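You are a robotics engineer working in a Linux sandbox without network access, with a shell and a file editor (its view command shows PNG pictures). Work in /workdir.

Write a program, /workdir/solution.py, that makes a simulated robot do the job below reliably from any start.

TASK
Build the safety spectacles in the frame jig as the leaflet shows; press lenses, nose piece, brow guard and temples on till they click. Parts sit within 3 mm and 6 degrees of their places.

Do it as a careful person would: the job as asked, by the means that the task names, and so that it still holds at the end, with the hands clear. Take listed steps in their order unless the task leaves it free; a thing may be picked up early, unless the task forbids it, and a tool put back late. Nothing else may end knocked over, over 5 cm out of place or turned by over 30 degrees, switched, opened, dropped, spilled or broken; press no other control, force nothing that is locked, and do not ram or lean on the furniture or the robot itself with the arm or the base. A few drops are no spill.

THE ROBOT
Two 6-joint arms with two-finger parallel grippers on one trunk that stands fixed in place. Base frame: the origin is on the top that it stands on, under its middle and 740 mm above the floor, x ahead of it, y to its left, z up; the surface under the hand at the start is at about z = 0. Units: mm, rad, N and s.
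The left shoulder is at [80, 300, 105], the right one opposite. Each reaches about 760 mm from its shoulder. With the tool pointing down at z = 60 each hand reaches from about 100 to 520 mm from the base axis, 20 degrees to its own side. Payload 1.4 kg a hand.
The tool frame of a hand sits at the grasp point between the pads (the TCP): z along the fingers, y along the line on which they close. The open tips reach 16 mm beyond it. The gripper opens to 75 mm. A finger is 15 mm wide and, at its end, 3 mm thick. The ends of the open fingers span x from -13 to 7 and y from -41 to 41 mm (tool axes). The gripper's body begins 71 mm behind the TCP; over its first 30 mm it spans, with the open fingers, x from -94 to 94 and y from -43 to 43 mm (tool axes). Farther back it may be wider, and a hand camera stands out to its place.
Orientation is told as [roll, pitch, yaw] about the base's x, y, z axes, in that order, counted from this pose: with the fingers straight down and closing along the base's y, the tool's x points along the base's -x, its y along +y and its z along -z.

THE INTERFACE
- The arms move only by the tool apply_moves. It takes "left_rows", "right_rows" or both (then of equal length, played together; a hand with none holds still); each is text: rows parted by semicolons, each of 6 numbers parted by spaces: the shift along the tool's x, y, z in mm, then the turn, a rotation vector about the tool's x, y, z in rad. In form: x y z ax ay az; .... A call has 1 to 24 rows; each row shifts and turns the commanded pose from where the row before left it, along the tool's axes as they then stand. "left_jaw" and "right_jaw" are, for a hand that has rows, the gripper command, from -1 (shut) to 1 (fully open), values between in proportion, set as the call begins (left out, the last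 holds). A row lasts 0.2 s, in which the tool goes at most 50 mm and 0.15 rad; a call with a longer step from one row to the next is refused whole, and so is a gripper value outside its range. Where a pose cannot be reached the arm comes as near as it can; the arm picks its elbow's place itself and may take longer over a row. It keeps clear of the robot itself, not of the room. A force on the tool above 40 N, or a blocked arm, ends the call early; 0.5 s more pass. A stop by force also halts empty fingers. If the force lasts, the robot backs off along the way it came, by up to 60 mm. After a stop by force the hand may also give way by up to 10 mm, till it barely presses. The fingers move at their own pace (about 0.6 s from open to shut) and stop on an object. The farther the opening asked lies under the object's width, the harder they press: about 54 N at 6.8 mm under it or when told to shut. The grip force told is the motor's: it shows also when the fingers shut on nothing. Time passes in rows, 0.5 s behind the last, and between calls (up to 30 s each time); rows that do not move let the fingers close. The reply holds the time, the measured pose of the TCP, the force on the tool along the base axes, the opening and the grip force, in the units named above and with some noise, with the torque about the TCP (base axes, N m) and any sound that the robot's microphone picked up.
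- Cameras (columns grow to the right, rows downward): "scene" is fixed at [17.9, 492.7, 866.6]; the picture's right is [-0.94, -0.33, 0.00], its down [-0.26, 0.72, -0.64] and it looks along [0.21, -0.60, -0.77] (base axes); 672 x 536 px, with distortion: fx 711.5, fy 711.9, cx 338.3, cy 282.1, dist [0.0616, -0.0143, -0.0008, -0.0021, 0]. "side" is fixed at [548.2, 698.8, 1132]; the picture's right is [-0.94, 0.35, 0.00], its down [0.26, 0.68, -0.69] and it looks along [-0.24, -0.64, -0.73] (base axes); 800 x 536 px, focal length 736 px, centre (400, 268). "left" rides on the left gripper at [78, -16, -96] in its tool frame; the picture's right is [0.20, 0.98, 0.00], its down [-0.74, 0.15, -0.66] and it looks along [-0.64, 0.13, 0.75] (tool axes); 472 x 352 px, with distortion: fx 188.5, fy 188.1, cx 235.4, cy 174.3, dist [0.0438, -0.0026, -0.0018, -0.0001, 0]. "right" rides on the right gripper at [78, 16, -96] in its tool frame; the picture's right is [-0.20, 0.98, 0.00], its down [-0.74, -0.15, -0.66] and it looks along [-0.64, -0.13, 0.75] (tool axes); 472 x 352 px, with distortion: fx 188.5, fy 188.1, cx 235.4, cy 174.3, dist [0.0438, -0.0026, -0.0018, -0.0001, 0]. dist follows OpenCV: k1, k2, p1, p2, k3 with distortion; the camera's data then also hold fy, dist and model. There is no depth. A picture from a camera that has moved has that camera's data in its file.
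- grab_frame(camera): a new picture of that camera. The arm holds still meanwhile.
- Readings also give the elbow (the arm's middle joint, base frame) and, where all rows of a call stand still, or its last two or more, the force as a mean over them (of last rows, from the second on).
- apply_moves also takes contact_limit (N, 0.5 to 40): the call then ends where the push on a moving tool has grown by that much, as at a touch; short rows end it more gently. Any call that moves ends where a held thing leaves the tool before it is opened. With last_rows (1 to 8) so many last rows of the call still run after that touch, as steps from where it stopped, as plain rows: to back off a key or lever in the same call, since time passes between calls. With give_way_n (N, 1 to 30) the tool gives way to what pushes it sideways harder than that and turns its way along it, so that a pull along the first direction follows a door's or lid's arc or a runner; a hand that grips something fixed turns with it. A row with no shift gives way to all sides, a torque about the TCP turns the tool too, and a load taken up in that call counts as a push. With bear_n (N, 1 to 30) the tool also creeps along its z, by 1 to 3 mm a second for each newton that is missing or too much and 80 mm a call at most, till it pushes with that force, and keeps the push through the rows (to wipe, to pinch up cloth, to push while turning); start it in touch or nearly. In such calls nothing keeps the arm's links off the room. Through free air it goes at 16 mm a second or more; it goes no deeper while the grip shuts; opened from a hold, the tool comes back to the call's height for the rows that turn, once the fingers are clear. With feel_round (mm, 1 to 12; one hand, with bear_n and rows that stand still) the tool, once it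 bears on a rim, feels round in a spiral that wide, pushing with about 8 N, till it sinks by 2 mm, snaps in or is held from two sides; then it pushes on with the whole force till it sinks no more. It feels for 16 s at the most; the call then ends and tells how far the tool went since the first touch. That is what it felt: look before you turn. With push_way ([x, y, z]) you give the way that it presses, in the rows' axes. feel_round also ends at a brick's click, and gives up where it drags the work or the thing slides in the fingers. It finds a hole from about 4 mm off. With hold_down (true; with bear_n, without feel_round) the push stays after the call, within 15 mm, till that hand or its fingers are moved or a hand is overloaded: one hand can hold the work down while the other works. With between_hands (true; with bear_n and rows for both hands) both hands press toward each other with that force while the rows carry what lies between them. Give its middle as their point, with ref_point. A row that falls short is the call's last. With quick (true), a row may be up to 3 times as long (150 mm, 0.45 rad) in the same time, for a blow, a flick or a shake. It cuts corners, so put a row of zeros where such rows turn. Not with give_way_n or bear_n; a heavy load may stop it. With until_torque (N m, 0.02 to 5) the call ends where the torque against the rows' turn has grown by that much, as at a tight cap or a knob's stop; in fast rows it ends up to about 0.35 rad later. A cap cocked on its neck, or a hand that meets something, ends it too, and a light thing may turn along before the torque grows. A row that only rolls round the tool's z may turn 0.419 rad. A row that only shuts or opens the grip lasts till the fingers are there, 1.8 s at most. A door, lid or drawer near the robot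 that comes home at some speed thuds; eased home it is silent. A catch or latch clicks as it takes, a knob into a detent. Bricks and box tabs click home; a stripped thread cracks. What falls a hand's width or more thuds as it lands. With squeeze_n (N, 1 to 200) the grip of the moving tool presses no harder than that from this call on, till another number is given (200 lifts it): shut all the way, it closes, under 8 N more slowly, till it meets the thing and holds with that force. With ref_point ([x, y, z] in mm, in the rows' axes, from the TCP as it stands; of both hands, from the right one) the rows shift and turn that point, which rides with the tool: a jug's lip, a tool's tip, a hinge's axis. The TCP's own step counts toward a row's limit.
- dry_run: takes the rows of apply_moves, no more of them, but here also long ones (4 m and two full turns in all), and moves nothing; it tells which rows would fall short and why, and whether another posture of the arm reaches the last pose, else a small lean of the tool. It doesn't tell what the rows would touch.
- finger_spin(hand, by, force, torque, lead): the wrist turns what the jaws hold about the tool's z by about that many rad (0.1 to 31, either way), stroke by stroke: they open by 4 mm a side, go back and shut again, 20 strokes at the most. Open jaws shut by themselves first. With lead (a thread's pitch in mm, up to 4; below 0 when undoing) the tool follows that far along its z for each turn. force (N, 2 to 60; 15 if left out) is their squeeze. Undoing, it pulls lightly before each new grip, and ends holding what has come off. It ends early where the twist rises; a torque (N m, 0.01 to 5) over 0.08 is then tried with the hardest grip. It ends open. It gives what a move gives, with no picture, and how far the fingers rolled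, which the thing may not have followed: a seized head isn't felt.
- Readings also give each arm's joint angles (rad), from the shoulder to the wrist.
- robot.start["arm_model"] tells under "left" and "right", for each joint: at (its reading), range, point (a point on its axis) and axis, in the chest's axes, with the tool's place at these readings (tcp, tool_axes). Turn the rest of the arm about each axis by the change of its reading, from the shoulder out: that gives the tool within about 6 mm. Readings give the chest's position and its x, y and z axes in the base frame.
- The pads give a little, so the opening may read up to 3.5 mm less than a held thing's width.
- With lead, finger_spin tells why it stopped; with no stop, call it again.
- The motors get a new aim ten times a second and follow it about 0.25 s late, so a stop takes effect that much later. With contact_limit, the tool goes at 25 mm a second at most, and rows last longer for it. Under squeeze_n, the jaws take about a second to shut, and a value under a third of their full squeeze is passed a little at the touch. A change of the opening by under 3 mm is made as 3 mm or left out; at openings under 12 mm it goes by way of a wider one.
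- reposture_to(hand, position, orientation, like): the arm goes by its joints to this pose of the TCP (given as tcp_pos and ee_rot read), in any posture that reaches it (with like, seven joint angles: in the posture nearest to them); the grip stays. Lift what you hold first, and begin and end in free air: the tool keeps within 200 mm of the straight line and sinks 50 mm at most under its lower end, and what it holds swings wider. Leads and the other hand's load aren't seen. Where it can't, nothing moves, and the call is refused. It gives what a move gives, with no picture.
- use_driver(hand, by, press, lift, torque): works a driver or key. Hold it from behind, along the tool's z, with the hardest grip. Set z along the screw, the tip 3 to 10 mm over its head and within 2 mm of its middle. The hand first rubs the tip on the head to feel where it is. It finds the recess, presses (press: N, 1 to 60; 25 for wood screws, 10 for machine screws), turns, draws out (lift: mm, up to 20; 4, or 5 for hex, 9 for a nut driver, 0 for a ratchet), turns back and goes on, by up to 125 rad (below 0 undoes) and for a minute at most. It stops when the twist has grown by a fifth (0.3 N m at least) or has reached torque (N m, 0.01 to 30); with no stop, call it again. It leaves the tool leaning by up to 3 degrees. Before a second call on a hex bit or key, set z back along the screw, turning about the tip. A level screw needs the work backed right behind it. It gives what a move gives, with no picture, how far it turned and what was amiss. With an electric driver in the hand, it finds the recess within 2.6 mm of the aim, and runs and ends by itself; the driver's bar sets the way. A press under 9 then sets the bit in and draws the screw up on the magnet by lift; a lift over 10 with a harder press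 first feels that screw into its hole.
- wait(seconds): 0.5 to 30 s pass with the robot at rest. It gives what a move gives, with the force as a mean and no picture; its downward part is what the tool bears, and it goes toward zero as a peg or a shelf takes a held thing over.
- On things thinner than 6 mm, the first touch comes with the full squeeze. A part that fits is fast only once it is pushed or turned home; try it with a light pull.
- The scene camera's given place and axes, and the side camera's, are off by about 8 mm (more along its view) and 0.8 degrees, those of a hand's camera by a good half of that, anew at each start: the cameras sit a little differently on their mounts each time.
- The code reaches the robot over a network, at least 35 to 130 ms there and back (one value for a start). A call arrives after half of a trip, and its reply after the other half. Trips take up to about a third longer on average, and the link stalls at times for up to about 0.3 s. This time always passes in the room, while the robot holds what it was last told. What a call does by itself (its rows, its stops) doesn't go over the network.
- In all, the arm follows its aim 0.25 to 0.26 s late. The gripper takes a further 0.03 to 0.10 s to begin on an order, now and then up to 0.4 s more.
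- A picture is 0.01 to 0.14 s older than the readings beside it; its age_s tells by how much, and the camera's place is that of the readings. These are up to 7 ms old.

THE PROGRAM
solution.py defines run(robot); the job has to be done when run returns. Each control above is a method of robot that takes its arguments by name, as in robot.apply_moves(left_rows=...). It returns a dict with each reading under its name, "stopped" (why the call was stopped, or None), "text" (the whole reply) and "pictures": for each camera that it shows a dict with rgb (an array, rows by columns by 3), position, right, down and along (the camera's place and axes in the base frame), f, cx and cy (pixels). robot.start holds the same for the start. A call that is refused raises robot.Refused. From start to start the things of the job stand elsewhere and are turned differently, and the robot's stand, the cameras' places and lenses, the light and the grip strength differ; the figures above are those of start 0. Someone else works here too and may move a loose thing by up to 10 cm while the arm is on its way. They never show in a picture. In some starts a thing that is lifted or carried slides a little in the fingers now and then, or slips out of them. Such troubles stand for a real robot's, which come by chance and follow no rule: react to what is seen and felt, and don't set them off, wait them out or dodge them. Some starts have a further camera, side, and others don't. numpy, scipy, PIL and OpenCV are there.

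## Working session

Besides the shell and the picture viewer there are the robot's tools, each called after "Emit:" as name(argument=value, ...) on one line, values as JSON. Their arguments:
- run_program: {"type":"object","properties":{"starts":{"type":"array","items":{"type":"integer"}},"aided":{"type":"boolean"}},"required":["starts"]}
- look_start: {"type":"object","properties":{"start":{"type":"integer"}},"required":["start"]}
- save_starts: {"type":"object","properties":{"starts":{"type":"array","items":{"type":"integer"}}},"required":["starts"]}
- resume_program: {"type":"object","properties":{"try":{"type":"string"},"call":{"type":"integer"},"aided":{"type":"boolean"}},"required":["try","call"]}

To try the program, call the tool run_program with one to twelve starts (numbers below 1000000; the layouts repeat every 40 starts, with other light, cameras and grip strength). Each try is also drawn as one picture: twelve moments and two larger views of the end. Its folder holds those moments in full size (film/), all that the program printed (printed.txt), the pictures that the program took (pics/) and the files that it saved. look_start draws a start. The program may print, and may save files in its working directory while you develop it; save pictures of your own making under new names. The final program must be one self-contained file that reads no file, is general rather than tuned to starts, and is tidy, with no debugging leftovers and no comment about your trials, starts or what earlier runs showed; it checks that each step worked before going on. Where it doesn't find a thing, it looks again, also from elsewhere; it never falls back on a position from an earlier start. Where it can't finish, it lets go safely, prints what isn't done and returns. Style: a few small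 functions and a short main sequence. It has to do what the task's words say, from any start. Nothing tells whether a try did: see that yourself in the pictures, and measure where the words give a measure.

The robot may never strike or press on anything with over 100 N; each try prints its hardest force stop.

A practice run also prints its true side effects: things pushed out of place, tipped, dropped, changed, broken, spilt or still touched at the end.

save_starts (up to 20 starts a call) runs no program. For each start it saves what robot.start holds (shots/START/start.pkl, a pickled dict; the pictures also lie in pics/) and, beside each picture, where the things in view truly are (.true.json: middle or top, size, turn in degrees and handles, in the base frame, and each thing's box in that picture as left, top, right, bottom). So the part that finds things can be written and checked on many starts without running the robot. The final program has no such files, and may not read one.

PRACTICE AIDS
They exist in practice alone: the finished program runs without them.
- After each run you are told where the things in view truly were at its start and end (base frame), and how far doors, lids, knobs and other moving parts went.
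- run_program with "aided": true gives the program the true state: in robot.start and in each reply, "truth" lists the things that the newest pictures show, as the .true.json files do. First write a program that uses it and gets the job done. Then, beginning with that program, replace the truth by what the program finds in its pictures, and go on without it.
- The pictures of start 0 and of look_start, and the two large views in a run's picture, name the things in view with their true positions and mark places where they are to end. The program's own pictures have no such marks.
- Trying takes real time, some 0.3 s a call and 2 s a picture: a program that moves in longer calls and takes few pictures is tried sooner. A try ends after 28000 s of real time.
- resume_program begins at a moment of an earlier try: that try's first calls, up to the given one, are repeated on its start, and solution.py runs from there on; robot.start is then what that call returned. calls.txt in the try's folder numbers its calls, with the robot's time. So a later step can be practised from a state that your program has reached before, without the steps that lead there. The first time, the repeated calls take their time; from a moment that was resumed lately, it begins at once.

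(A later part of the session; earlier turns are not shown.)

```bash
cd /workdir; cat src/e_bench.py
```

```text
# ---------------------------------------------------------------- parts

Grip = namedtuple("Grip", "tool width cost")  # the tool's pose in the part's frame, and the part's width there
ACROSS_X, ACROSS_Y, ACROSS_Z = turn(z=90) @ DOWN, DOWN, turn(x=90) @ DOWN
UPRIGHT, UPSIDE_DOWN = [np.eye(4)], [turn(y=180)]
ROUGH = 20  # the cost of a grip that only serves to move a part
ON_EDGE, ON_SIDE = [turn(x=90), turn(x=-90)], [turn(y=90), turn(y=-90)]


def block(*sides):
    return prism(oblong(*sides[:4]), *sides[4:])


def boxes(solids, place):
    """Each solid's bounding box, as the way into its frame and its half sizes."""
    corners = [np.vstack(solid[0]) for solid in solids]
    return [(inv(place @ shift(*(each.min(0) + each.max(0)) / 2)), np.ptp(each, axis=0) / 2) for each in corners]


def clearance(blocks, centres, radii=0):
    """How far each row of balls stays from the boxes."""
    room = np.full(centres.shape[:-2], np.inf)
    for inward, half in blocks:
        outside = np.abs(carry(inward, centres)) - half
        distance = norm(np.maximum(outside, 0), axis=-1) + np.minimum(outside.max(-1), 0)
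        room = np.minimum(room, (distance - radii).min(-1))
    return room


class Part:
    """A part and its seat in the frame.

    Its feet meet the peg or rim at entry mm over the seat, and it is on once they have sunk from there by sink.
    A low part is then pressed on its crown. spots tell where it may be pinched, turns how it may lie, and stand is
    the board that it waits on.
    """

    def __init__(self, name, shape, seat, entry, sink, spots, turns, feet=((0, 0, 0),), crown=None, stand=(),
                 squeeze=200, clicks=True):
        self.name, self.shape, self.seat, self.entry, self.sink = name, shape, shift(*seat), entry, sink
        self.feet, self.crown, self.stand, self.squeeze, self.clicks = feet, crown, stand, squeeze, clicks
        self.rests = [shift(z=-carry(each, shape.points)[:, 2].min()) @ each for each in turns]
        self.place, self.fitted, self.handled = None, False, False
        self.grips = []
        for (point, facing, width, cost), angle, roll in product(spots, range(0, 360, 10), (0, 180)):
            tool = shift(*point) @ facing @ turn(y=angle) @ turn(z=roll) @ inv(TIPS)
            x, y, z = carry(inv(tool), shape.points).T
            between = (z < 17) & (x < 8) & (x > 0.86 * (z - 16) - 5.5)
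            if (np.abs(y[between]) < width / 2 + 0.8).all() and (z > -52).all():
                self.grips.append(Grip(tool, width, cost))

    def middle(self):
        return carry(self.place, self.shape.middle)

    def stands(self):
        """Whether it is still on its board."""
        return bool(self.stand) and not self.handled

    def ways_to_lie(self):
        on_stand = [shift(z=-self.stand[0][0][0][0, 2])] if self.stand else []
        return on_stand if self.stands() else on_stand + self.rests

    def settled(self, place):
        """The nearest pose in which it lies in one of its ways."""
        rests = [flat(place @ inv(rest)) @ rest for rest in self.ways_to_lie()]
        return min(rests, key=lambda rest: sum(apart(rest, place)))


def lens(name, shape, side):
    spots = [((x * side, 0, z), ACROSS_Y, 35.8, x / 20 + z / 4) for x in (5, 8) for z in (2.3, 3)]
    spots += [((x, 0, 3), ACROSS_Z, 6, ROUGH) for x in (-14, 14)]
    feet = [(x * side, -17.8, 0) for x in (-9, 14)]
    stand = [block(-46, 46, -42, 150, -20, -12), block(-11, 11, -11, 11, -12, -1)]
    return Part(name, shape, (35 * side, -2.85, 24.2), 2.4, 0, spots, UPRIGHT + UPSIDE_DOWN, feet, 5.6, stand)


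def nose_piece():
    spots = [((0, y, z), ACROSS_X, 12, abs(z - 5) / 3 + y / 2) for y in (0, 2, 4) for z in (5, 7)]
    spots += [((x, y, 6), ACROSS_Z, 12, ROUGH) for x, y in ((0, -2), (0, 2), (8, -15), (-8, -15))]
    for yaw, y in product(range(15, 180, 15), (-6, -1, 4)):
        points = carry(turn(z=-yaw), NOSE.points)
        span = points[np.abs(points[:, 1] - y) < 6, 0]
        middle = carry(turn(z=yaw), ((span.min() + span.max()) / 2, y, 5))
        spots.append((middle, turn(z=yaw) @ ACROSS_X, np.ptp(span), ROUGH + np.ptp(span) / 10))
    turns = UPRIGHT + [turn(y=90) @ turn(z=-12), turn(y=-90) @ turn(z=12), turn(x=-90)]
    return Part("nose piece", NOSE, (0, 6.8, 26.85), 6.15, 2, spots, turns, crown=12, squeeze=16)


def brow_guard():
    spots = [((x, 0, 6), ACROSS_Y, 8, abs(abs(x) - 22) / 10) for x in (-42, -27, -22, 22, 27, 42)]
    spots += [((x, y, 6.4), ACROSS_Z, 12.8, 1) for x in (-8, 0, 8) for y in (-1.5, 1.5)]
    turns = UPRIGHT + UPSIDE_DOWN + ON_EDGE
    return Part("brow guard", GUARD, (0, 21, 26.85), 5.15, 1.5, spots, turns, [(-30, 0, 0), (30, 0, 0)], 12.3)


PEG = [block(-46, 46, -40, 40, -8, 0), block(-1.3, 1.3, -3, 3, 0, 12)]


def shield(name, shape, side):
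    spots = [((5 * side, y, z), ACROSS_X, 1.6, cost) for y, z, cost in ((-2, 26, 0), (-8, 18, 1), (-20, 10, 2))]
    spots += [((5 * side, -13.6, 5), ACROSS_Y, 41.1, 6)]
    return Part(name, shape, (69 * side, 15, 37.5), 18, 8, spots, UPRIGHT + ON_SIDE, stand=PEG, clicks=False)


def temple(name, side):
    spots = [((0, 0, z), facing, width, cost + abs(z - 45) / 20) for z in (30, 45, 60)
             for facing, width, cost in ((ACROSS_X, 4.2, 0), (ACROSS_Y, 12.3 - z / 12.4, 3))]
    return Part(name, TEMPLE, (69 * side, 15, 44.3), 11.2, 5, spots, ON_SIDE, stand=PEG)


def all_parts():
    """The parts in the leaflet's order."""
    return [lens("right lens", RIGHT_LENS, 1), lens("left lens", LEFT_LENS, -1), nose_piece(), brow_guard(),
            shield("right shield", RIGHT_SHIELD, 1), shield("left shield", LEFT_SHIELD, -1),
            temple("right temple", 1), temple("left temple", -1)]


# ---------------------------------------------------------------- the bench

# Fixed things around the frame, in its axes.
HINGE = [block(64.5, 73.7, 6.2, 25, 26, 37.5), block(67.7, 70.3, 12.1, 17.9, 37, 55.5), block(28, 32, 19, 23, 26, 32)]
JIG = [block(-88, 88, -39, 39, 0, 8), block(-78, 78, -29, 29, 8, 26.8), block(-1.6, 1.6, 4, 9.6, 26, 33)]
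JIG_STOPS = [block(31, 45, -34, -25.3, 8, 26.8), block(-45, -31, -34, -25.3, 8, 26.8)]
ROOM = [block(-2000, 2000, -2000, 2000, -100, 0), block(-2000, 2000, 390, 500, 0, 900),
        block(330, 500, -2000, 2000, 0, 900),
        block(-900, -330, -150, 400, 0, 45), block(-900, -330, 185, 400, 0, 280)]
LEAFLET = boxes([block(-260, 260, -2, 330, -200, 0)], shift(y=186) @ turn(x=54))
UNSEEN = [block(105, 600, -200, 200, 0, 135), block(-600, -105, -200, 200, 0, 135)]
UNKNOWN = [block(0, 900, -900, 900, -100, 135), block(520, 900, -900, 900, 0, 280), block(0, 900, -600, -415, 0, 900)]
BASES = [block(22, 98, 198, 402, 0, 12), block(22, 98, 262, 338, 0, 70)]
BASES += mirrored(BASES, 1)
MAST = [block(-30, 70, -50, 50, 0, 110), block(-10, 50, -30, 30, 0, 900)]


def between_bodies(body, other):
    """How far each pose of one arm's balls stays from the other arm's."""
    (centres, radii), ((fixed,), sizes) = body, other
    big = sizes > 10
    balls = norm(centres[:, :, None] - fixed[big], axis=3) - sizes[big]
    points = cKDTree(fixed[~big]).query(centres, distance_upper_bound=120)[0] - 3
    return (np.minimum(balls.min(2), points) - radii).min(1)


class Bench:
    """The two arms and what is known of the things around them."""

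    def __init__(self, robot):
        self.robot, self.right, self.left = robot, Arm(robot, "right"), Arm(robot, "left")
        self.parts = all_parts()
        self.frame = None
        self.unseen = UNSEEN  # where tall things may stand that are not yet found
        self.stands = {}
        self.dice = np.random.default_rng(0)

    def other(self, arm):
        return self.left if arm is self.right else self.right

    def twins(self, part):
        return [twin for twin in self.parts if twin is not part and twin.shape.paint is part.shape.paint]

    def note(self, part, place):
        part.place = place
        if part.stands():
            self.stands[part] = boxes(part.stand, place)

    def blocks(self, without=None):
        if self.frame is None:
            return boxes(MAST + UNKNOWN, np.eye(4))
        blocks = boxes(JIG + ROOM + HINGE + mirrored(HINGE) + self.unseen, self.frame) + boxes(MAST + BASES[::2], np.eye(4))
        blocks += [(inward @ inv(self.frame), half) for inward, half in LEAFLET] + sum(self.stands.values(), [])
        for part in self.parts:
            if part.place is not None and part is not without:
                blocks += boxes(part.shape.solids, part.place)
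        return blocks

    def room(self, arm, angles, opening, without=None, other=None):
        """How far the arm stays from the things, from itself and from the other arm, for rows of joint angles."""
        centres, radii = arm.body(angles, opening, arm.load is not without)
        own = (norm(centres[:, 15:, None] - centres[:, None, :6], axis=3).min(2) - radii[15:]).min(1) - LINK_RADIUS
        other = other or self.other(arm).body(self.other(arm).angles(), self.other(arm).opening())
        return np.min([clearance(self.blocks(without), centres[:, 3:], radii[3:]), own - 6,
                       between_bodies((centres, radii), other)], 0)

    def route(self, arm, goal, opening):
        """Joint angles at the corners of a clear way to the goal."""
        start, dice = arm.angles(), self.dice
        ends, tips = self.room(arm, [start, goal], opening) - 1, arm.chain([start, goal])[0][:, None, :3, 3]
        exits = [arm.ways_out(end) for end in (start, goal)]
        for trial in range(500):
            size = min(trial / 80, 1)
            first, last = (dice.choice(each) for each in exits)
            lift = dice.uniform([-0.2, -1, -0.7, -0.7, 0, 0], [0.2, 0, 0.7, 0.7, 0, 0]) * size
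            lead = dice.uniform(0, 1, 6) ** 2 * size * (last - first)
            bends = np.clip([first + lift + lead * (trial % 2), last + lift - lead * (trial % 3 == 0)],
                            *(arm.limits.T + arm.bias + [[0.04], [-0.04]]))
            corners = [start, first, *bends[:2 * (trial > 8)], last, goal] if trial else [start, goal]
            way = np.vstack([arm.between(a, b, 12) for a, b in zip(corners, corners[1:])])
            need = np.minimum((ends[:, None] + 0.15 * norm(arm.chain(way)[0][:, :3, 3] - tips, axis=2)).min(0), 16)
            if all((self.room(arm, way[k::4], opening) >= need[k::4]).all() for k in (2, 0, 1, 3) if k < len(way)):
                return corners
        raise NoWay(f"no clear way for the {arm.side} arm")

    def travel(self, arm, goal):
        corners, rows = self.route(arm, goal, arm.opening()), []
        for start, end in zip(corners, corners[1:]):
            past = end + arm.drag(end) * np.clip((end - start) / 0.02, -1, 1)
            rows += arm.between(start, past, 32) + [past] if (end != start).any() or not rows else []
        arm.play(rows)

    def open(self, arm, opening):
        """Opens the empty fingers, higher up if they would meet something here."""
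        for _ in range(3):
            if min(self.room(arm, [arm.angles()], each)[0] for each in np.linspace(arm.opening(), opening, 9)) > 6:
                break
            arm.rise(15)
        arm.jaws(opening)

    def parking(self, arm):
        """Joint angles at which an arm is out of the other's way and out of the cameras' view."""
        options = np.array([(swing, 0.1, 1.2, 0.8, np.pi / 2, 0) for swing in (-0.5, -0.25, 0, 0.1)])
        centres, radii = arm.body(options, 75, loaded=False)
        return options[np.argmax(np.minimum(clearance(self.blocks(), centres[:, 7:], radii[7:]), 30))]

    def park(self, arm):
        if np.abs(self.parking(arm) - arm.angles()).max() > 0.1:
            self.travel(arm, self.parking(arm))
```

```bash
cd /workdir; cat src/f_look.py
```

```text
# ---------------------------------------------------------------- looking

def hidden(bench, view, *without):
    """What the robot and the fitted parts cover in a view, but for some parts or an arm's fingers."""
    things = [(part.shape.solids, part.place) for part in bench.parts if part.fitted and part not in without]
    things += [(BASES + MAST * int(view.camera[2, 3] > 600), np.eye(4))]
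    balls = []
    for arm in (bench.right, bench.left):
        things.append((finger_solids(arm.opening()) * (arm not in without) + palm_solids(arm.opening()), arm.tool()))
        things += [(arm.load.shape.solids, arm.tool() @ arm.held)] if arm.load and arm.load not in without else []
        (centres,), radii = arm.body(arm.angles(), 0)
        balls += zip(carry(inv(view.camera), centres[:21]), radii)
    mask = view.mask(things)
    for centre, radius in balls:
        if centre[2] > 3 * radius:
            size = FINE * view.focal[0] * radius / centre[2]
            cv2.circle(mask, view.spots(centre[None])[0].astype(int), int(size), 1, -1)
    return mask


def viewpoints(bench, arm, point, distance, toward=(0, 0, -1), spread=0.35):
    """Clear joint angles from which the hand's camera sees a point over the fingers, in about the direction toward."""
    ray = np.array([-0.3, -0.06 * np.sign(arm.eye[1, 3]), 0.95])
    back = inv(pose(Rotation.align_vectors([ray], [(0, 0, 1)])[0].as_matrix(), arm.eye[:3, 3] + distance * ray))
    along = pose(Rotation.align_vectors([toward], [(0, 0.01, 1)])[0].as_matrix(), point)
    leans = sorted(bench.dice.normal(0, spread, (300, 2)), key=norm)
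    angles, room = arm.solve([along @ twist(turn(z=bench.dice.uniform(0, 360)), np.r_[0, 0, 0, lean, 0]) @ back
                              for lean in leans])
    angles = angles[room > 0.08][:80]
    return angles[bench.room(arm, angles, arm.opening()) > 15] if len(angles) else angles


def look_at(bench, arm, point, distance, toward=(0, 0, -1), spread=0.35, unlike=()):
    """A view of a point from about so far, if possible from elsewhere than the views in unlike."""
    for wider in (1, 1.15, 1.3, 1.6):
        options = viewpoints(bench, arm, point, distance * wider, toward, spread * wider ** 2)
        if len(options):
            costs = norm(options - arm.angles(), axis=1) + np.arange(len(options)) / 8
            for view in unlike:
                costs -= np.minimum(norm((arm.chain(options)[0] @ arm.eye - view.camera)[:, :3, 3], axis=1), 100) / 6
            bench.travel(arm, options[np.argmin(costs)])
            return arm.look()
    raise NoWay("no clear place to look from")


def find_eye(arm):
    """Learns where the camera truly sits from its picture of the open fingers."""
    view, opening = arm.look(), arm.opening()
    view.camera = arm.eye
    palm = view.mask([(palm_solids(opening), np.eye(4))])
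    fit = fit_near(Shape(finger_solids(opening), GREY), view, palm, np.eye(4), doubt(6, 0.3), 5)
    print("eye", arm.side, fmt(fit.place), round(fit.quality, 2), fit.values[-1])  #D
    arm.eye = inv(fit.place) @ arm.eye if fit.quality > 0.7 else arm.eye
    return fit.quality > 0.7


def fixed_views(bench):
    """Views from the fixed cameras, set right by the frame once that is found."""
    for camera in sorted(set(bench.robot.start["pictures"]) - {"left", "right"}):
        picture = bench.robot.grab_frame(camera=camera)["pictures"][camera]
        view = View(picture, camera_pose(picture))
        if bench.frame is not None:
            fit = fit_near(FRAME, view, hidden(bench, view), bench.frame, doubt(15, 0.8), 15)
            view.camera = bench.frame @ inv(fit.place) @ view.camera if fit.quality > 0.7 else view.camera
        yield view


def overviews(bench):
    """Views of the bench: from the fixed cameras, then from the right hand at one place after another."""
    yield from fixed_views(bench)
    for reach, bearing in product((260, 400, 170), (25, -15, 55, 5, -45, 40)):
        point = np.r_[bench.right.pivots[0, :2], 0] + carry(turn(z=bearing), (reach, 0, 0))
        with suppress(NoWay):
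            yield look_at(bench, bench.right, point, 250)


def spot_frame(bench, view):
    fits = spot(view, hidden(bench, view), FRAME, UPRIGHT, lambda point: 100 < point[0] < 480 and abs(point[1]) < 500)
    return fits[0].place if fits and fits[0].quality > 0.6 and fits[0].misfit < 0.12 else None


def find_frame(bench):
    for view in overviews(bench):
        place = spot_frame(bench, view)
        if place is not None:
            bench.frame = flat(place)
            return
    raise Trouble("the frame is not to be seen")


def calibrate(bench, arm, count, distance):
    """Learns the errors of an arm's joint readings from views of the frame; the right arm also fixes its place."""
    seen, used, first = arm.seen, [arm.angles()] + [readings for readings, _ in arm.seen], flat(bench.frame)
    scales = np.r_[[0.04] * 6, 2, 2, 2, [20, 20, 0.05] if arm is bench.right else [0.1, 0.1, 0.001]]

    def adopt(values):
        arm.bias, bench.frame = values[:6], twist(first, np.r_[values[9:11], 0, 0, 0, values[11]])
        arm.move_base(shift(*(arm.home - arm.tool(arm.zero + arm.bias) - arm.base)[:3, 3] + values[6:9]))

    def misses(shares):
        adopt(shares * scales)
        cameras = arm.chain([readings + arm.bias for readings, _ in seen])[0] @ arm.eye
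        steps = gap(cameras @ np.array([local for _, local in seen]) @ shift(z=25), bench.frame @ shift(z=25))
        return np.r_[(steps * [1, 1, 1, 150, 100, 150]).ravel(), shares]

    for attempt in range(count + 8):
        options = viewpoints(bench, arm, carry(bench.frame, (0, 0, 25)), distance + 10 * attempt % 70, spread=0.45)
        if len(options):
            novelty = norm((options[:, None] - used) * [3, 2, 2, 2, 2, 1], axis=2).min(1)
            used.append(options[np.argmax(novelty) if seen else 0])
            bench.travel(arm, used[-1])
            view = arm.look()
            guess = bench.frame if len(seen) > 1 else spot_frame(bench, view)
            fit = fit_near(FRAME, view, hidden(bench, view), bench.frame if guess is None else guess, doubt(15, 5), 6)
            print("cal", fmt(fit.place, bench.frame), round(fit.quality, 2), fit.counts, fit.values[-1].round(2))  #D
            if fit.quality > 0.7 and fit.counts[0] > 150:
                seen.append((arm.angles() - arm.bias, inv(view.camera) @ fit.place))
                result = least_squares(misses, np.zeros(12), loss="soft_l1").x
                adopt(result * scales)
        if len(seen) >= count:
            print("bias", arm.side, arm.bias * 1e3, arm.base[:3, 3], fmt(bench.frame), np.std(misses(result)[:-12].reshape(-1, 6), 0))  #D
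            return
    raise Trouble("the frame is not to be seen from the hand")


def spot_part(bench, part, view, shunned=(), quality=0.45):
    """Fits of a part to what a view shows on the bench, away from shunned points."""
    def allowed(point):
        x, y, _ = carry(inv(bench.frame), point)
        return -340 < x < 330 and -290 < y < 205

    cover = hidden(bench, view, part)
    if part.shape.paint in (BLACK, NAVY_AND_ORANGE):
        cover |= view.mask([(FRAME.solids, bench.frame)])
    return [fit for fit in spot(view, cover, part.shape, part.ways_to_lie(), allowed)
            if fit.quality > quality and fit.misfit < 0.13
            and all(norm((carry(fit.place, part.shape.middle) - point)[:2]) > 25 for point in shunned)]


def search(bench, parts, shunned=()):
    """Finds roughly where parts are."""
    bench.park(bench.right)
    for view in overviews(bench):
        for part in parts:
            taken = [twin.middle() for twin in bench.twins(part) if twin.place is not None]
            fits = spot_part(bench, part, view, [*shunned, *taken]) if part.place is None else []
            if fits:
                bench.note(part, fits[0].place)
                print("found", part.name, part.middle(), round(fits[0].quality, 2), round(fits[0].misfit, 3))  #D
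        if all(part.place is not None for part in parts):
            return
    raise Trouble("not to be seen: " + ", ".join(part.name for part in parts if part.place is None))


def refit(bench, view, part, place, doubts):
    fit = fit_near(part.shape, view, hidden(bench, view, part), place, doubts, 2.5)
    print("  refit", bench.robot.n, part.name, fit.values[:6] * DEG, round(fit.quality, 2), fit.counts, fit.values[-1].round(2))  #D
    snap(bench, [view], part, fit.place)  #D
    return fit


def fit_loose(bench, part, view, guesses):
    """The fit of a part to a view and a second one from elsewhere; it lies flat unless it plainly leans."""
    cover = hidden(bench, view, part)
    second = look_at(bench, bench.right, carry(guesses[0], part.shape.middle), 150, spread=0.5, unlike=[view])
    second_cover = hidden(bench, second, part)

    def fitted(guess, doubts, starts):
        sights = sights_of(part.shape, view, cover, partial(twist, guess))
        sights += sights_of(part.shape, second, second_cover, lambda values: twist(twist(guess, values), values[6:]))
        return best_fit(sights, np.r_[doubts, doubt(1, 0.5)], starts)

    ray = view.camera[:3, 3] - guesses[0][:3, 3]
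    leans = [(0, 0), (0.4, 0), (-0.4, 0), (0, 0.4), (0, -0.4)][:5 if part.shape is NOSE else 1]
    lying = [fitted(part.settled(guess), doubt([8, 8, 1.5], [1, 1, 15]), [()]) for guess in guesses]
    leaning = [fitted(guess, doubt(10, 30), [np.r_[ray / ray[2] * up, lean] for lean, up in product(leans, (0, 7))])
               for guess in guesses]
    leaning = [fit for fit in leaning if carry(fit.place, part.shape.points)[:, 2].min() > -3]
    fit = max(lying + leaning, key=lambda fit: fit.score * (1.15 if fit in lying else 1))
    print("  loose", bench.robot.n, part.name, carry(fit.place, part.shape.middle), fit.place[2, :3], fit.qualities, [round(f.score) for f in lying], [round(f.score) for f in leaning])  #D
    snap(bench, [view, second], part, fit.place)  #D
    return fit


def close_look(bench, part, kind, view):
    """The fit of a kind of part to a view of where the part should be, or None."""
    fits = [fit for fit in spot_part(bench, kind, view, quality=0.3)
            if norm(carry(fit.place, kind.shape.middle) - part.middle()) < (35 if part.stands() else 150)]
    print("locate", kind.name, " ".join(f"{f.quality:.2f}/{f.misfit:.3f}/{f.counts[0]}" for f in fits))  #D
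    if fits:
        fit = (refit(bench, view, kind, kind.settled(fits[0].place), doubt([5, 5, 1.5], [1, 1, 5])) if part.stands()
               else fit_loose(bench, kind, view, [fit.place for fit in fits[:3]]))
        return fit if fit.share > 0.5 else None


def locate(bench, part):
    """Finds from close by just how a part lies; where it is not, searches again."""
    shunned, views = [], []
    for _ in range(12):
        if part.place is None:
            search(bench, [part], shunned)
        side = part.place[:3, 0] * np.sign(part.place[1, 0]) * (part.stands() and part.entry > 8)
        try:
            views.append(look_at(bench, bench.right, part.middle(), 150, (0, 0, -1) - 0.7 * side, unlike=views))
        except NoWay:
            shunned, views, part.place = shunned + [part.middle()], [], None
            continue
        kinds = [part] + [twin for twin in bench.twins(part)
                          if twin.shape is not part.shape and not (twin.handled or part.handled)]
        fits = {kind: close_look(bench, part, kind, views[-1]) for kind in kinds}
        kind = max(kinds, key=lambda kind: fits[kind].score if fits[kind] else 0)
        if kind is not part:
            part.place, views = kind.place, []
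        if fits[kind]:
            bench.note(kind, fits[kind].place)
            if kind is part:
                return
        elif len(views) > 2 and part.stands():
            part.handled, views = True, []
        elif len(views) > 1 and not part.stands():
            shunned, views, part.place = shunned + [part.middle()], [], None
    raise Trouble(f"the {part.name} is not to be seen from close by")


FIRM, IN_HAND, SLID = doubt(0.6, 0.5), doubt([2, 0.7, 2], [0.7, 2, 0.7]), doubt([6, 0.7, 6], [0.7, 15, 0.7])


def slid(held, step):
    """The pose in the tool of a part that has slid about the fingertips."""
    return twist(TIPS, step) @ inv(TIPS) @ held


def sight_frame(bench, view):
    """Notes how the frame, with the parts that are fast on it, lies as the right hand has it before it."""
    guess, fast = flat(bench.frame), [part for part in bench.parts if part.fitted and part.crown]
    sights = [Sight(FRAME, view, hidden(bench, view) | view.mask([(JIG_STOPS, guess)]), partial(twist, guess))]

    def where(k, values):
        return twist(guess, values) @ shift(*values[6 + 2 * k:8 + 2 * k]) @ fast[k].seat

    for k, part in enumerate(fast):
        cover = hidden(bench, view, *bench.parts[:max(bench.parts.index(part) + 1, 2)])
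        sights.append(Sight((*part.shape.marks, part.shape)[0], view, cover, partial(where, k)))
    doubts = np.r_[doubt([3, 3, 1.5], [0.5, 0.5, 1]), [0.5] * 2 * len(fast)]
    fit = Fit(sights, doubts, (7, 5, 3, 2, 2))
    fit = fit if fit.share > 0.75 else max(fit, best_fit(sights, doubts, around(3)[1:]), key=lambda fit: fit.score)
    print("  frame", bench.robot.n, fmt(fit.place), round(fit.share, 2), fit.qualities, fit.counts, fit.values[6:6 + 2 * len(fast)])  #D
    if fit.share < 0.45:
        snap(bench, [view], None, bench.frame, "lost")  #D
        raise Trouble("the frame is not in its place")
    bench.frame = fit.place
    for part in bench.parts:
        part.place = bench.frame @ part.seat if part.fitted else part.place


def sight_load(bench, view, touching=False):
    """Notes how the part sits in the right hand. Its touch on the peg or rim tells the depth that a picture doesn't."""
    part, held, tool = bench.right.load, bench.right.held, bench.right.tool()
    sights = sights_of(part.shape, view, hidden(bench, view, part), lambda values: tool @ slid(held, values))

    def felt(values):
        feet = carry(inv(bench.frame @ part.seat) @ sights[0].where(values), part.feet)
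        return (feet[:, 2].min() - part.entry) / 0.3 * touching

    fit = Fit(sights, FIRM * ([2.5, 1, 2.5, 1, 1, 1] if touching else 1), (2, 2, 2), felt=felt)
    for doubts, tilts, gain in ((IN_HAND, [0], 1.2), (SLID, (-0.25, 0, 0.25), 1.8)):
        if fit.qualities[-1] < 0.7:
            starts = [(x, 0, z, 0, tilt, 0) for x, z, tilt in product((-4, 0, 4), (-2, 2), tilts)]
            moved = best_fit(sights, doubts, starts, felt=felt)
            print("   moved?", moved.values[:6] * DEG, moved.qualities, moved.counts, round(moved.score / (fit.score + 1), 2))  #D
            fit = moved if moved.score > gain * fit.score and moved.share > 0.55 else fit
    bench.right.held = slid(held, fit.values)
    print("  load", bench.robot.n, "touch" * bool(touching), fit.values[:6] * DEG, fit.qualities, fit.counts, fit.values[6:], "off", fmt(fit.place, bench.frame @ part.seat))  #D
    snap(bench, [view], part, fit.place, "touch" * bool(touching))  #D


def feel_eye(bench):
    """Learns how far the right fingertips are from their camera by touching the frame's brow with them."""
    arm, brow = bench.right, shift(47, 20, FRAME_TOP) @ turn(z=90) @ DOWN
    arm.jaws(0)
    bench.travel(arm, arm.hover(bench.frame @ brow @ inv(TIPS), TIPS, 20))
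    arm.nudge(arm.hover(bench.frame @ brow @ inv(TIPS), TIPS, 12))
    sight_frame(bench, arm.look())
    arm.line_up(TIPS, bench.frame @ brow, 1)
    found = arm.feel(TIPS, FRAME_TOP + 3, FRAME_TOP - 9)
    sight_frame(bench, arm.look())
    local = inv(bench.frame) @ arm.tool()
    arm.rise(40)
    bench.open(arm, 75)
    if not found:
        raise Trouble("the frame is not to be felt")
    ray = (TIPS - arm.eye)[:3, 3]
    arm.eye = shift(*ray * ((local @ lowest_tip(local))[2, 3] - FRAME_TOP) / (local[2, :3] @ ray)) @ arm.eye
    print("felt eye", fmt(local @ TIPS)[:3], local[2, :3])  #D


def sight_hands(bench, part, giver, mm, degrees):
    """Learns from both hands' cameras how a part sits in the giver's hand and how the hands stand to each other."""
    right, left, held = bench.right, bench.left, giver.held
    views, tools = {arm: arm.look() for arm in (right, left)}, {arm: arm.tool() for arm in (right, left)}
    tips = tools[left] @ TIPS

    def error(values):
        return twist(tips, values[6:]) @ inv(tips)

    def seen(owner, looker, local):
        """Where the camera of one hand, taken to be where it is read, sees what rides with either hand."""
        def where(values):
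            moves = {right: np.eye(4), left: error(values)}
            return inv(moves[looker]) @ moves[owner] @ tools[owner] @ local(values)
        return where

    sights = [Sight(part.shape, view, hidden(bench, view, part), seen(giver, arm, partial(slid, held)))
              for arm, view in views.items()]
    sights += [Sight(Shape(finger_solids(arm.opening()), GREY, 2.5), views[other], hidden(bench, views[other], arm),
                     seen(arm, other, lambda values: np.eye(4))) for arm, other in ((right, left), (left, right))]
    fit = best_fit(sights, np.r_[IN_HAND, doubt(mm, degrees)], [np.r_[0, 0, 0, 0, 0, 0, step] for step in around(mm)])
    print("  hands", bench.robot.n, "slid", fit.values[:6] * DEG, "left", fit.values[6:12] * DEG, fit.qualities, fit.counts)  #D
    if fit.qualities[:2].min() < 0.4:
        raise Trouble(f"the {part.name} is not as expected in the hand")
    giver.held = slid(held, fit.values)
    left.move_base(error(fit.values))
    views[left].camera = error(fit.values) @ views[left].camera  #D
    snap(bench, views.values(), part, giver.tool() @ giver.held, "hands")  #D
```

```bash
cd /workdir; cat src/g_job.py
```

```text
# ---------------------------------------------------------------- taking parts

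def usable(bench, arm, part, place, grips, lift, slack):
    """The cost of each grip in which the arm can hold the part at a place and lift it; inf where it can't."""
    costs = np.full(len(grips), np.inf)
    tools = place @ np.array([grip.tool for grip in grips])
    steep = np.flatnonzero(tools[:, 2, 2] < -0.3)
    if len(steep):
        (low, room), (high, high_room) = arm.solve(tools[steep]), arm.solve(shift(z=lift) @ tools[steep])
        for k, start, end, spare in zip(steep, low, high, np.minimum(room, high_room)):
            clear = spare > 0.05 and bench.room(arm, np.linspace(start, end, 3), grips[k].width + slack, part).min()
            if clear > 0.5:
                costs[k] = grips[k].cost + np.arccos(min(-tools[k, 2, 2], 1)) * 5 + 0.1 / spare + 5 / clear
    return costs


def seat_costs(bench, part, grips):
    place = bench.frame @ part.seat @ shift(z=min(part.entry, 2))
    costs = usable(bench, bench.right, part, place, grips, part.entry + 14, 4)
    return np.where([grip.cost < ROUGH for grip in grips], costs, np.inf)


def table_costs(bench, part, place, grips):
    return usable(bench, bench.right, part, place, grips, 25, 10)


def widest(bench, arm, angles, width, part):
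    """The widest opening about a part that the things around leave room for."""
    return width + next((slack for slack in (40, 28, 18, 12) if bench.room(arm, [angles], width + slack, part)[0] > 3), 8)


def close_on(arm, part, place, grip):
    held = inv(arm.tool()) @ place
    arm.jaws(0, part.squeeze)
    print("  closed", arm.robot.n, arm.side, arm.opening(), "miss", fmt(inv(held), grip.tool))  #D
    if not 0.4 * grip.width < arm.opening() < grip.width + 3:
        arm.jaws(grip.width + 14)
        arm.glide(arm.tool() @ shift(z=-25))
        raise Trouble(f"the fingers missed the {part.name}")
    squared = slid(held, -gap(held @ grip.tool @ TIPS, TIPS) * [0, 1, 0, 1, 0, 1])
    arm.load, arm.grip, arm.held = part, grip._replace(width=arm.opening()), squared


def look_again(bench, part, depth):
    """Corrects a part's place from where the right hand is; its height is known within depth."""
    fit = refit(bench, bench.right.look(), part, part.place, doubt([3, 3, depth], [0.7, 0.7, 2]))
    if fit.quality < 0.4 or apart(fit.place, part.place)[0] > 10:
        raise Trouble(f"the {part.name} is not where it was")
    part.place = fit.place


def feel_top(arm, part, grip):
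    """Corrects the height of a thin part by touching its middle with the shut fingertips."""
    tool, opening = part.place @ grip.tool, arm.opening()
    top, tip = part.middle() + UP * part.crown / 2, lowest_tip(tool)
    arm.jaws(0)
    arm.glide(arm.tool(arm.hover(shift(*top - (tool @ tip)[:3, 3]) @ tool, tip, 8)))
    found = arm.feel(tip, top[2] + 1, top[2] - 8)
    rise = arm.level(tip) + FLEX - top[2]
    print("  top", arm.robot.n, found, round(rise, 2))  #D
    arm.land(tip, top[2] + rise + 10)
    arm.jaws(opening)
    if not found:
        raise Trouble(f"the {part.name} is not to be felt")
    part.place = shift(z=rise) @ part.place


def pick(bench, part, grip):
    """Takes a part up from where it lies."""
    arm, thin = bench.right, part.shape.high[2] < 8
    bench.open(arm, widest(bench, arm, arm.reach(part.place @ grip.tool), grip.width, part))
    bench.travel(arm, arm.hover(part.place @ grip.tool, TIPS, 25))
    look_again(bench, part, 1)
    if thin:
        feel_top(arm, part, grip)
    arm.nudge(arm.hover(part.place @ grip.tool, TIPS, 11))
    look_again(bench, part, 0.1 if thin else 1)
    tips = part.place @ grip.tool @ TIPS
    arm.line_up(TIPS, tips, 0.7)
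    arm.settle(TIPS, tips[2, 3])
    place, part.handled = part.place, True
    close_on(arm, part, place, grip)
    part.place = None
    arm.rise(25)


def let_go(bench, arm):
    part, arm.load = arm.load, None
    arm.jaws(widest(bench, arm, arm.angles(), arm.opening(), part))


def put_down(bench, part, place):
    arm = bench.right
    bench.travel(arm, arm.reach(shift(z=25) @ place @ inv(arm.held)))
    arm.glide(arm.tool(arm.hover(place @ inv(arm.held), arm.held, 8)))
    arm.feel(arm.held, place[2, 3], place[2, 3] - 10)
    part.place = part.settled(arm.tool() @ arm.held)
    let_go(bench, arm)
    arm.rise(25)


def spare_place(bench, part, grip, rest, wanted):
    """A pose on free table where the right hand can set the part down and a wanted grip gets at it, or None."""
    base, dice, options = np.r_[bench.right.pivots[0, :2], 0], bench.dice, []
    blocks = [box for box in bench.blocks(part) if box[1][:2].min() < 1000]
    for _ in range(300):
        point = base + carry(turn(z=dice.uniform(-50, 75)), (dice.uniform(200, 400), 0, 0))
        place = shift(*point) @ turn(z=dice.uniform(0, 360)) @ rest
        if len(options) < 5 and clearance(blocks, carry(place, part.shape.points[::10])) > 30:
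            cost = table_costs(bench, part, shift(z=1) @ place, [grip])[0]
            cost += 2 * table_costs(bench, part, place, wanted).min() if cost < np.inf else 0
            options += [(cost, place)] if cost < np.inf else []
    return min(options, key=lambda option: option[0])[1] if options else None


MEETING = np.array([270, -60, 150])


def between_hands(held, width, grips):
    """How far a hand that takes a part in each of the grips stays from the hand that holds it."""
    points, radii = hand_balls(width + 12)
    giving = points[None], radii
    tools = held @ np.array([grip.tool for grip in grips])
    room = np.zeros(len(grips))
    for each in {grip.width for grip in grips}:
        alike, (points, radii) = np.array([grip.width == each for grip in grips]), hand_balls(each + 24)
        room[alike] = np.min([between_bodies((carry(tools[alike] @ shift(z=-back), points), radii), giving)
                              for back in (0, 20)], 0)
    return room


def meeting(bench, part, giver, held, width, grip):
    """The giver's joint angles at which the other hand can best take the part in a grip, or None."""
    taker, dice = bench.other(giver), bench.dice
    places = np.array([pose(axes, MEETING + dice.uniform([-30, -20, -20], [50, 80, 40]))
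                       for axes in Rotation.random(4000, random_state=dice).as_matrix()])
    for arm, tool in ((giver, inv(held)), (taker, grip.tool)):
        places = places[(places @ tool)[:, :3, 2] @ np.r_[(MEETING - arm.pivots[0])[:2] / 500, -0.7] > 0.3]
    if len(places):
        (giving, a), (taking, b) = giver.solve(places @ inv(held)), taker.solve(places @ grip.tool)
        waiting, c = taker.solve(places @ grip.tool @ shift(z=-35))
        spare = np.min([a, b, c, giver.solve(places @ inv(held) @ shift(z=-35))[1]], 0)
        for k in [k for k in np.argsort(-spare) if spare[k] > 0.15][:30]:
            bare = giver.body(giving[k], width + 12, loaded=False)
            if (bench.room(taker, [taking[k], waiting[k]], grip.width + 24, part, bare).min() > 3
                    and bench.room(giver, [giving[k]], width, part, taker.body(bench.parking(taker), 0, False))[0] > 10):
                return giving[k]
    return None


def next_grip(bench, part, giver, given, wanted, need):
    """A grip, so many mm clear of the given one, in which the other hand can take over on the way to a wanted grip."""
    grips = wanted if giver is bench.left else part.grips[::len(part.grips) // 600 + 1]
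    rooms = between_hands(inv(given.tool), given.width, grips)
    costs = [grip.cost + 40 / room + bench.dice.uniform(0, 2) if room > need else np.inf
             for grip, room in zip(grips, rooms)]
    for grip in [grips[k] for k in np.argsort(costs) if costs[k] < np.inf][:4 if need > 3 and grips is wanted else 40]:
        if ((grips is wanted or next_grip(bench, part, bench.left, grip, wanted, 8))
                and meeting(bench, part, giver, inv(given.tool), given.width, grip) is not None):
            return grip
    return None


def hand_over(bench, part, giver, wanted):
    taker = bench.other(giver)
    grip = next_grip(bench, part, giver, giver.grip._replace(tool=inv(giver.held)), wanted, 3)
    angles = meeting(bench, part, giver, giver.held, giver.opening(), grip) if grip else None
    if angles is None:
        raise Trouble(f"no way to pass the {part.name} from hand to hand")
    print("  pass", taker.side, (grip.tool @ TIPS)[:3, 3], "z", grip.tool[:3, 2], "x", grip.tool[:3, 0], between_hands(giver.held, giver.opening(), [grip]))  #D
    bench.travel(giver, angles)
    bench.open(taker, grip.width + 24)
    bench.travel(taker, taker.reach(giver.tool() @ giver.held @ grip.tool @ shift(z=-35)))
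    for back, mm in ((14, 6), (0, 2), (0, 1.5)):
        sight_hands(bench, part, giver, mm, mm / 4)
        taker.glide(giver.tool() @ giver.held @ grip.tool @ shift(z=-back), 5)
    close_on(taker, part, giver.tool() @ giver.held, grip)
    let_go(bench, giver)
    giver.glide(giver.tool() @ shift(z=-35))
    bench.park(giver)


def table_turn(bench, part, grip, wanted):
    """Where a squat part could be set down from a grip to be taken anew, or None."""
    return spare_place(bench, part, grip, part.rests[0], wanted) if part.shape.high[2] < 15 else None


def first_grip(bench, part, at_seat, wanted):
    """The best grip on the part as it lies: one that suits its seat, else one that leads on to a wanted grip."""
    here = table_costs(bench, part, part.place, part.grips)
    print(part.name, "grips", np.isfinite(here).sum(), np.isfinite(at_seat).sum(), "best", (here / 2 + at_seat).min(), at_seat.min())  #D
    if (here + at_seat).min() < np.inf:
        return part.grips[np.argmin(here / 2 + at_seat)]
    for grip in [part.grips[k] for k in np.argsort(here) if here[k] < np.inf][:12]:
        if table_turn(bench, part, grip, wanted) is not None or next_grip(bench, part, bench.right, grip, wanted, 8):
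            return grip
    raise Trouble(f"no way to grip the {part.name}")


def fetch(bench, part):
    """Gets the part into the right hand in a grip that suits its seat."""
    right, at_seat = bench.right, seat_costs(bench, part, part.grips)
    wanted = [grip._replace(cost=cost) for grip, cost in zip(part.grips, at_seat) if cost < at_seat.min() + 2]
    for _ in range(10 * bool(wanted)):
        if bench.left.load:
            hand_over(bench, part, bench.left, wanted)
        elif not right.load:
            locate(bench, part)
            pick(bench, part, first_grip(bench, part, at_seat, wanted))
        elif seat_costs(bench, part, [right.grip])[0] < np.inf:
            return
        elif (place := table_turn(bench, part, right.grip._replace(tool=inv(right.held)), wanted)) is not None:
            put_down(bench, part, place)
        else:
            hand_over(bench, part, right, wanted)
    raise Trouble(f"no grip on the {part.name} that suits its seat")


# ---------------------------------------------------------------- fitting parts

def offset(bench, part):
    """How far the held part is beside its seat, and how high its feet are over it."""
    local = inv(bench.frame @ part.seat) @ bench.right.tool() @ bench.right.held
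    return local[:2, 3], carry(local, part.feet)[:, 2]


def likeliest(misses):
    """Where the way into the seat most likely is, after landings that missed it."""
    spots = np.array(list(product(np.linspace(-2, 2, 21), repeat=2)))
    chance = np.exp(-(spots ** 2).sum(1))
    for miss in misses:
        chance *= 1 - 0.8 * np.exp(-1.5 * ((spots - miss) ** 2).sum(1))
    return spots[np.argmax(chance)]


def land_at(bench, part, aim, inward):
    """Lowers the held part at a spot beside its seat. Tells whether something has held it up."""
    arm, clear = bench.right, UP + bench.frame[:3, :3] @ inward
    spot = part.seat @ shift(*aim, part.entry)
    height = 10 if part.shape is GUARD else 7
    arm.nudge(arm.hover(bench.frame @ spot @ shift(*inward) @ inv(arm.held), arm.held, height), clear=clear)
    sight_work(bench)
    goal = bench.frame @ spot
    arm.line_up(arm.held, goal, 0.35, clear)
    held_up = arm.feel(arm.held, goal[2, 3] - 1, goal[2, 3] - (7 if part.crown else 11))
    state(bench, part, f"landed {aim}")  #D
    return held_up


def sight_work(bench, touching=False):
    view = bench.right.look()
    sight_frame(bench, view)
    sight_load(bench, view, touching)


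def sunk(bench, part):
    return part.entry - offset(bench, part)[1].max()


def landings(bench, part):
    """Lowers the held part onto its peg or rim again and again, and yields whenever it has gone on.

    On short pegs it is first set down beside the hole, to learn how high their tops are.
    """
    arm, misses = bench.right, []
    inward = np.array([-np.sign(part.seat[0, 3]), 0, 0]) * (part.shape is TEMPLE)
    above = part.seat @ shift(*8 * inward + UP * (part.entry + 18))
    bench.travel(arm, arm.reach(bench.frame @ above @ inv(arm.held)))
    sight_work(bench)
    for attempt in range(14):
        probing = attempt == 0 and part.crown and part.sink
        held_up = land_at(bench, part, (2.7, 0) if probing else likeliest(misses), inward)
        touching = held_up and -7 < sunk(bench, part) < (4 if probing or not part.sink else part.sink)
        sight_work(bench, touching)
        beside = offset(bench, part)[0]
        if touching and part.sink and not probing and norm(beside) < 2.2 and arm.stir(arm.held, 2):
            arm.feel(arm.held, arm.level(arm.held) - 2, (bench.frame @ part.seat)[2, 3] + part.entry - 11)
            sight_work(bench)
        off = norm(offset(bench, part)[0])
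        if off < 3.5 and sunk(bench, part) > part.sink if part.sink else off < 1.3 and sunk(bench, part) > -1.5:
            yield
        elif part.sink:
            misses.append(beside)
        if sunk(bench, part) > 5:
            arm.rise(sunk(bench, part) + 7, 4)
        else:
            arm.land(arm.held, (bench.frame @ part.seat)[2, 3] + part.entry + 8)
    raise Trouble(f"the {part.name} does not find its seat")


def press(bench, part, rider):
    """Presses harder and harder till the part clicks, and once more. Tells whether it has stayed in."""
    arm, clicks, start = bench.right, bench.right.clicks, bench.right.angles()
    for force in (7, 13, 18, 22, 26, 30, 34):
        clicked = arm.clicks > clicks
        arm.push(start, rider, force)
        state(bench, part, force, rider)  #D
        if clicked or (arm.tool(start) @ rider - arm.tool() @ rider)[2, 3] > 16:
            break
    arm.push(start, rider, 2)
    return arm.clicks > clicks


def press_crown(bench, part):
    """Presses a part that lies in its seat with the shut fingertips."""
    arm = bench.right
    tool, tip = arm.tool(), lowest_tip(arm.tool())
    crown = part.seat @ shift(y=1.5, z=part.crown + 2)
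    arm.jaws(0)
    arm.glide(arm.tool(arm.hover(pose(tool[:3, :3], (bench.frame @ crown)[:3, 3]) @ inv(tip), tip, 10)))
    sight_frame(bench, arm.look())
    goal = pose(tool[:3, :3], (bench.frame @ crown)[:3, 3])
    arm.line_up(tip, goal, 0.6)
    clicked = arm.feel(tip, goal[2, 3] + 1, goal[2, 3] - 6) and press(bench, part, tip)
    arm.rise(20)
    return clicked


def slide_down(bench, part):
    """Takes a part down the hinge's tongue. Tells whether it is home."""
    arm = bench.right
    arm.glide(bench.frame @ part.seat @ shift(z=-1) @ inv(arm.held), 2.5)
    state(bench, part, "down")  #D
    if part.clicks:
        return press(bench, part, arm.held)
    arm.feel(arm.held, arm.level(arm.held) - 2, (bench.frame @ part.seat)[2, 3] - 5)
    sight_work(bench)
    return abs(offset(bench, part)[1].max()) < 3


def withdraw(bench, part):
    """Lets go of a part in its seat and draws the fingers off, watching that the frame does not come along."""
    arm = bench.right
    let_go(bench, arm)
    part.place, part.fitted, start = bench.frame @ part.seat, True, arm.tool()
    for aside in (0, 8, 16):
        with suppress(Trouble):
            arm.glide(shift(z=4) @ start @ shift(z=-18), 6)
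            view = arm.look()
            sight_frame(bench, view)
            return view
        arm.glide(start, 4)
        arm.glide(shift(*bench.frame[:3, 0] * np.sign((inv(bench.frame) @ start)[0, 3]) * 8) @ start, 4)
        start = arm.tool()
    raise Trouble("the frame is not in its place")


def fit(bench, part):
    """Puts the held part on its seat and presses it home."""
    for _ in landings(bench, part):
        if part.crown or slide_down(bench, part):
            break
    view = withdraw(bench, part)
    snap(bench, [view], part, part.place, "off")  #D
    if part.crown and not (press_crown(bench, part) or press_crown(bench, part)):
        part.fitted, part.place = False, part.place @ shift(z=2)
        raise Trouble(f"the {part.name} does not click")
    print("FITTED", part.name, bench.robot.n)  #D


# ---------------------------------------------------------------- the job

def learn_hands(bench):
    """Lifts the hands clear and finds where their cameras sit."""
    for arm in (bench.right, bench.left):
        arm.glide(shift(z=50) @ arm.tool() @ turn(y=-12), 30)
        arm.resync()
        for _ in range(4):
            if find_eye(arm):
                break
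            arm.glide(shift(x=-30, z=10) @ arm.tool() @ turn(y=-8, z=20), 30)
    bench.park(bench.left)


def learn_right_arm(bench):
    find_frame(bench)
    calibrate(bench, bench.right, 5, 175)
    feel_eye(bench)
    calibrate(bench, bench.right, 8, 175)


def survey(bench):
    """Finds all parts, the tall ones from close by."""
    search(bench, bench.parts[6:] + bench.parts[:6])
    bench.unseen = []
    for part in bench.parts[6:]:
        locate(bench, part)


def learn_left_arm(bench):
    bench.park(bench.right)
    calibrate(bench, bench.left, 5, 230)
    bench.park(bench.left)


def mount(bench, part):
    fetch(bench, part)
    fit(bench, part)


def back_off(bench):
    """Lifts the hands off whatever they were at."""
    for arm in (bench.right, bench.left):
        if not bench.other(arm).load or not arm.load:
            with suppress(Trouble):
                arm.rise(20 * (arm.tool()[2, 3] < 110))


def insist(bench, step, *arguments):
    """Does a step, and after a trouble backs off and does it again."""
    for left in range(5, -1, -1):
        try:
            return step(bench, *arguments)
        except Trouble as trouble:
            print(f"Trouble: {trouble}.")
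            print("TROUBLE", bench.robot.n)  #D
            back_off(bench)
            if not left:
                raise


def run(robot):
    bench = Bench(robot)
    for step in (learn_hands, learn_right_arm, survey, learn_left_arm):
        insist(bench, step)
    for part in bench.parts:
        checkpoint(bench, part)  #D
        insist(bench, mount, part)
    bench.park(bench.right)
```

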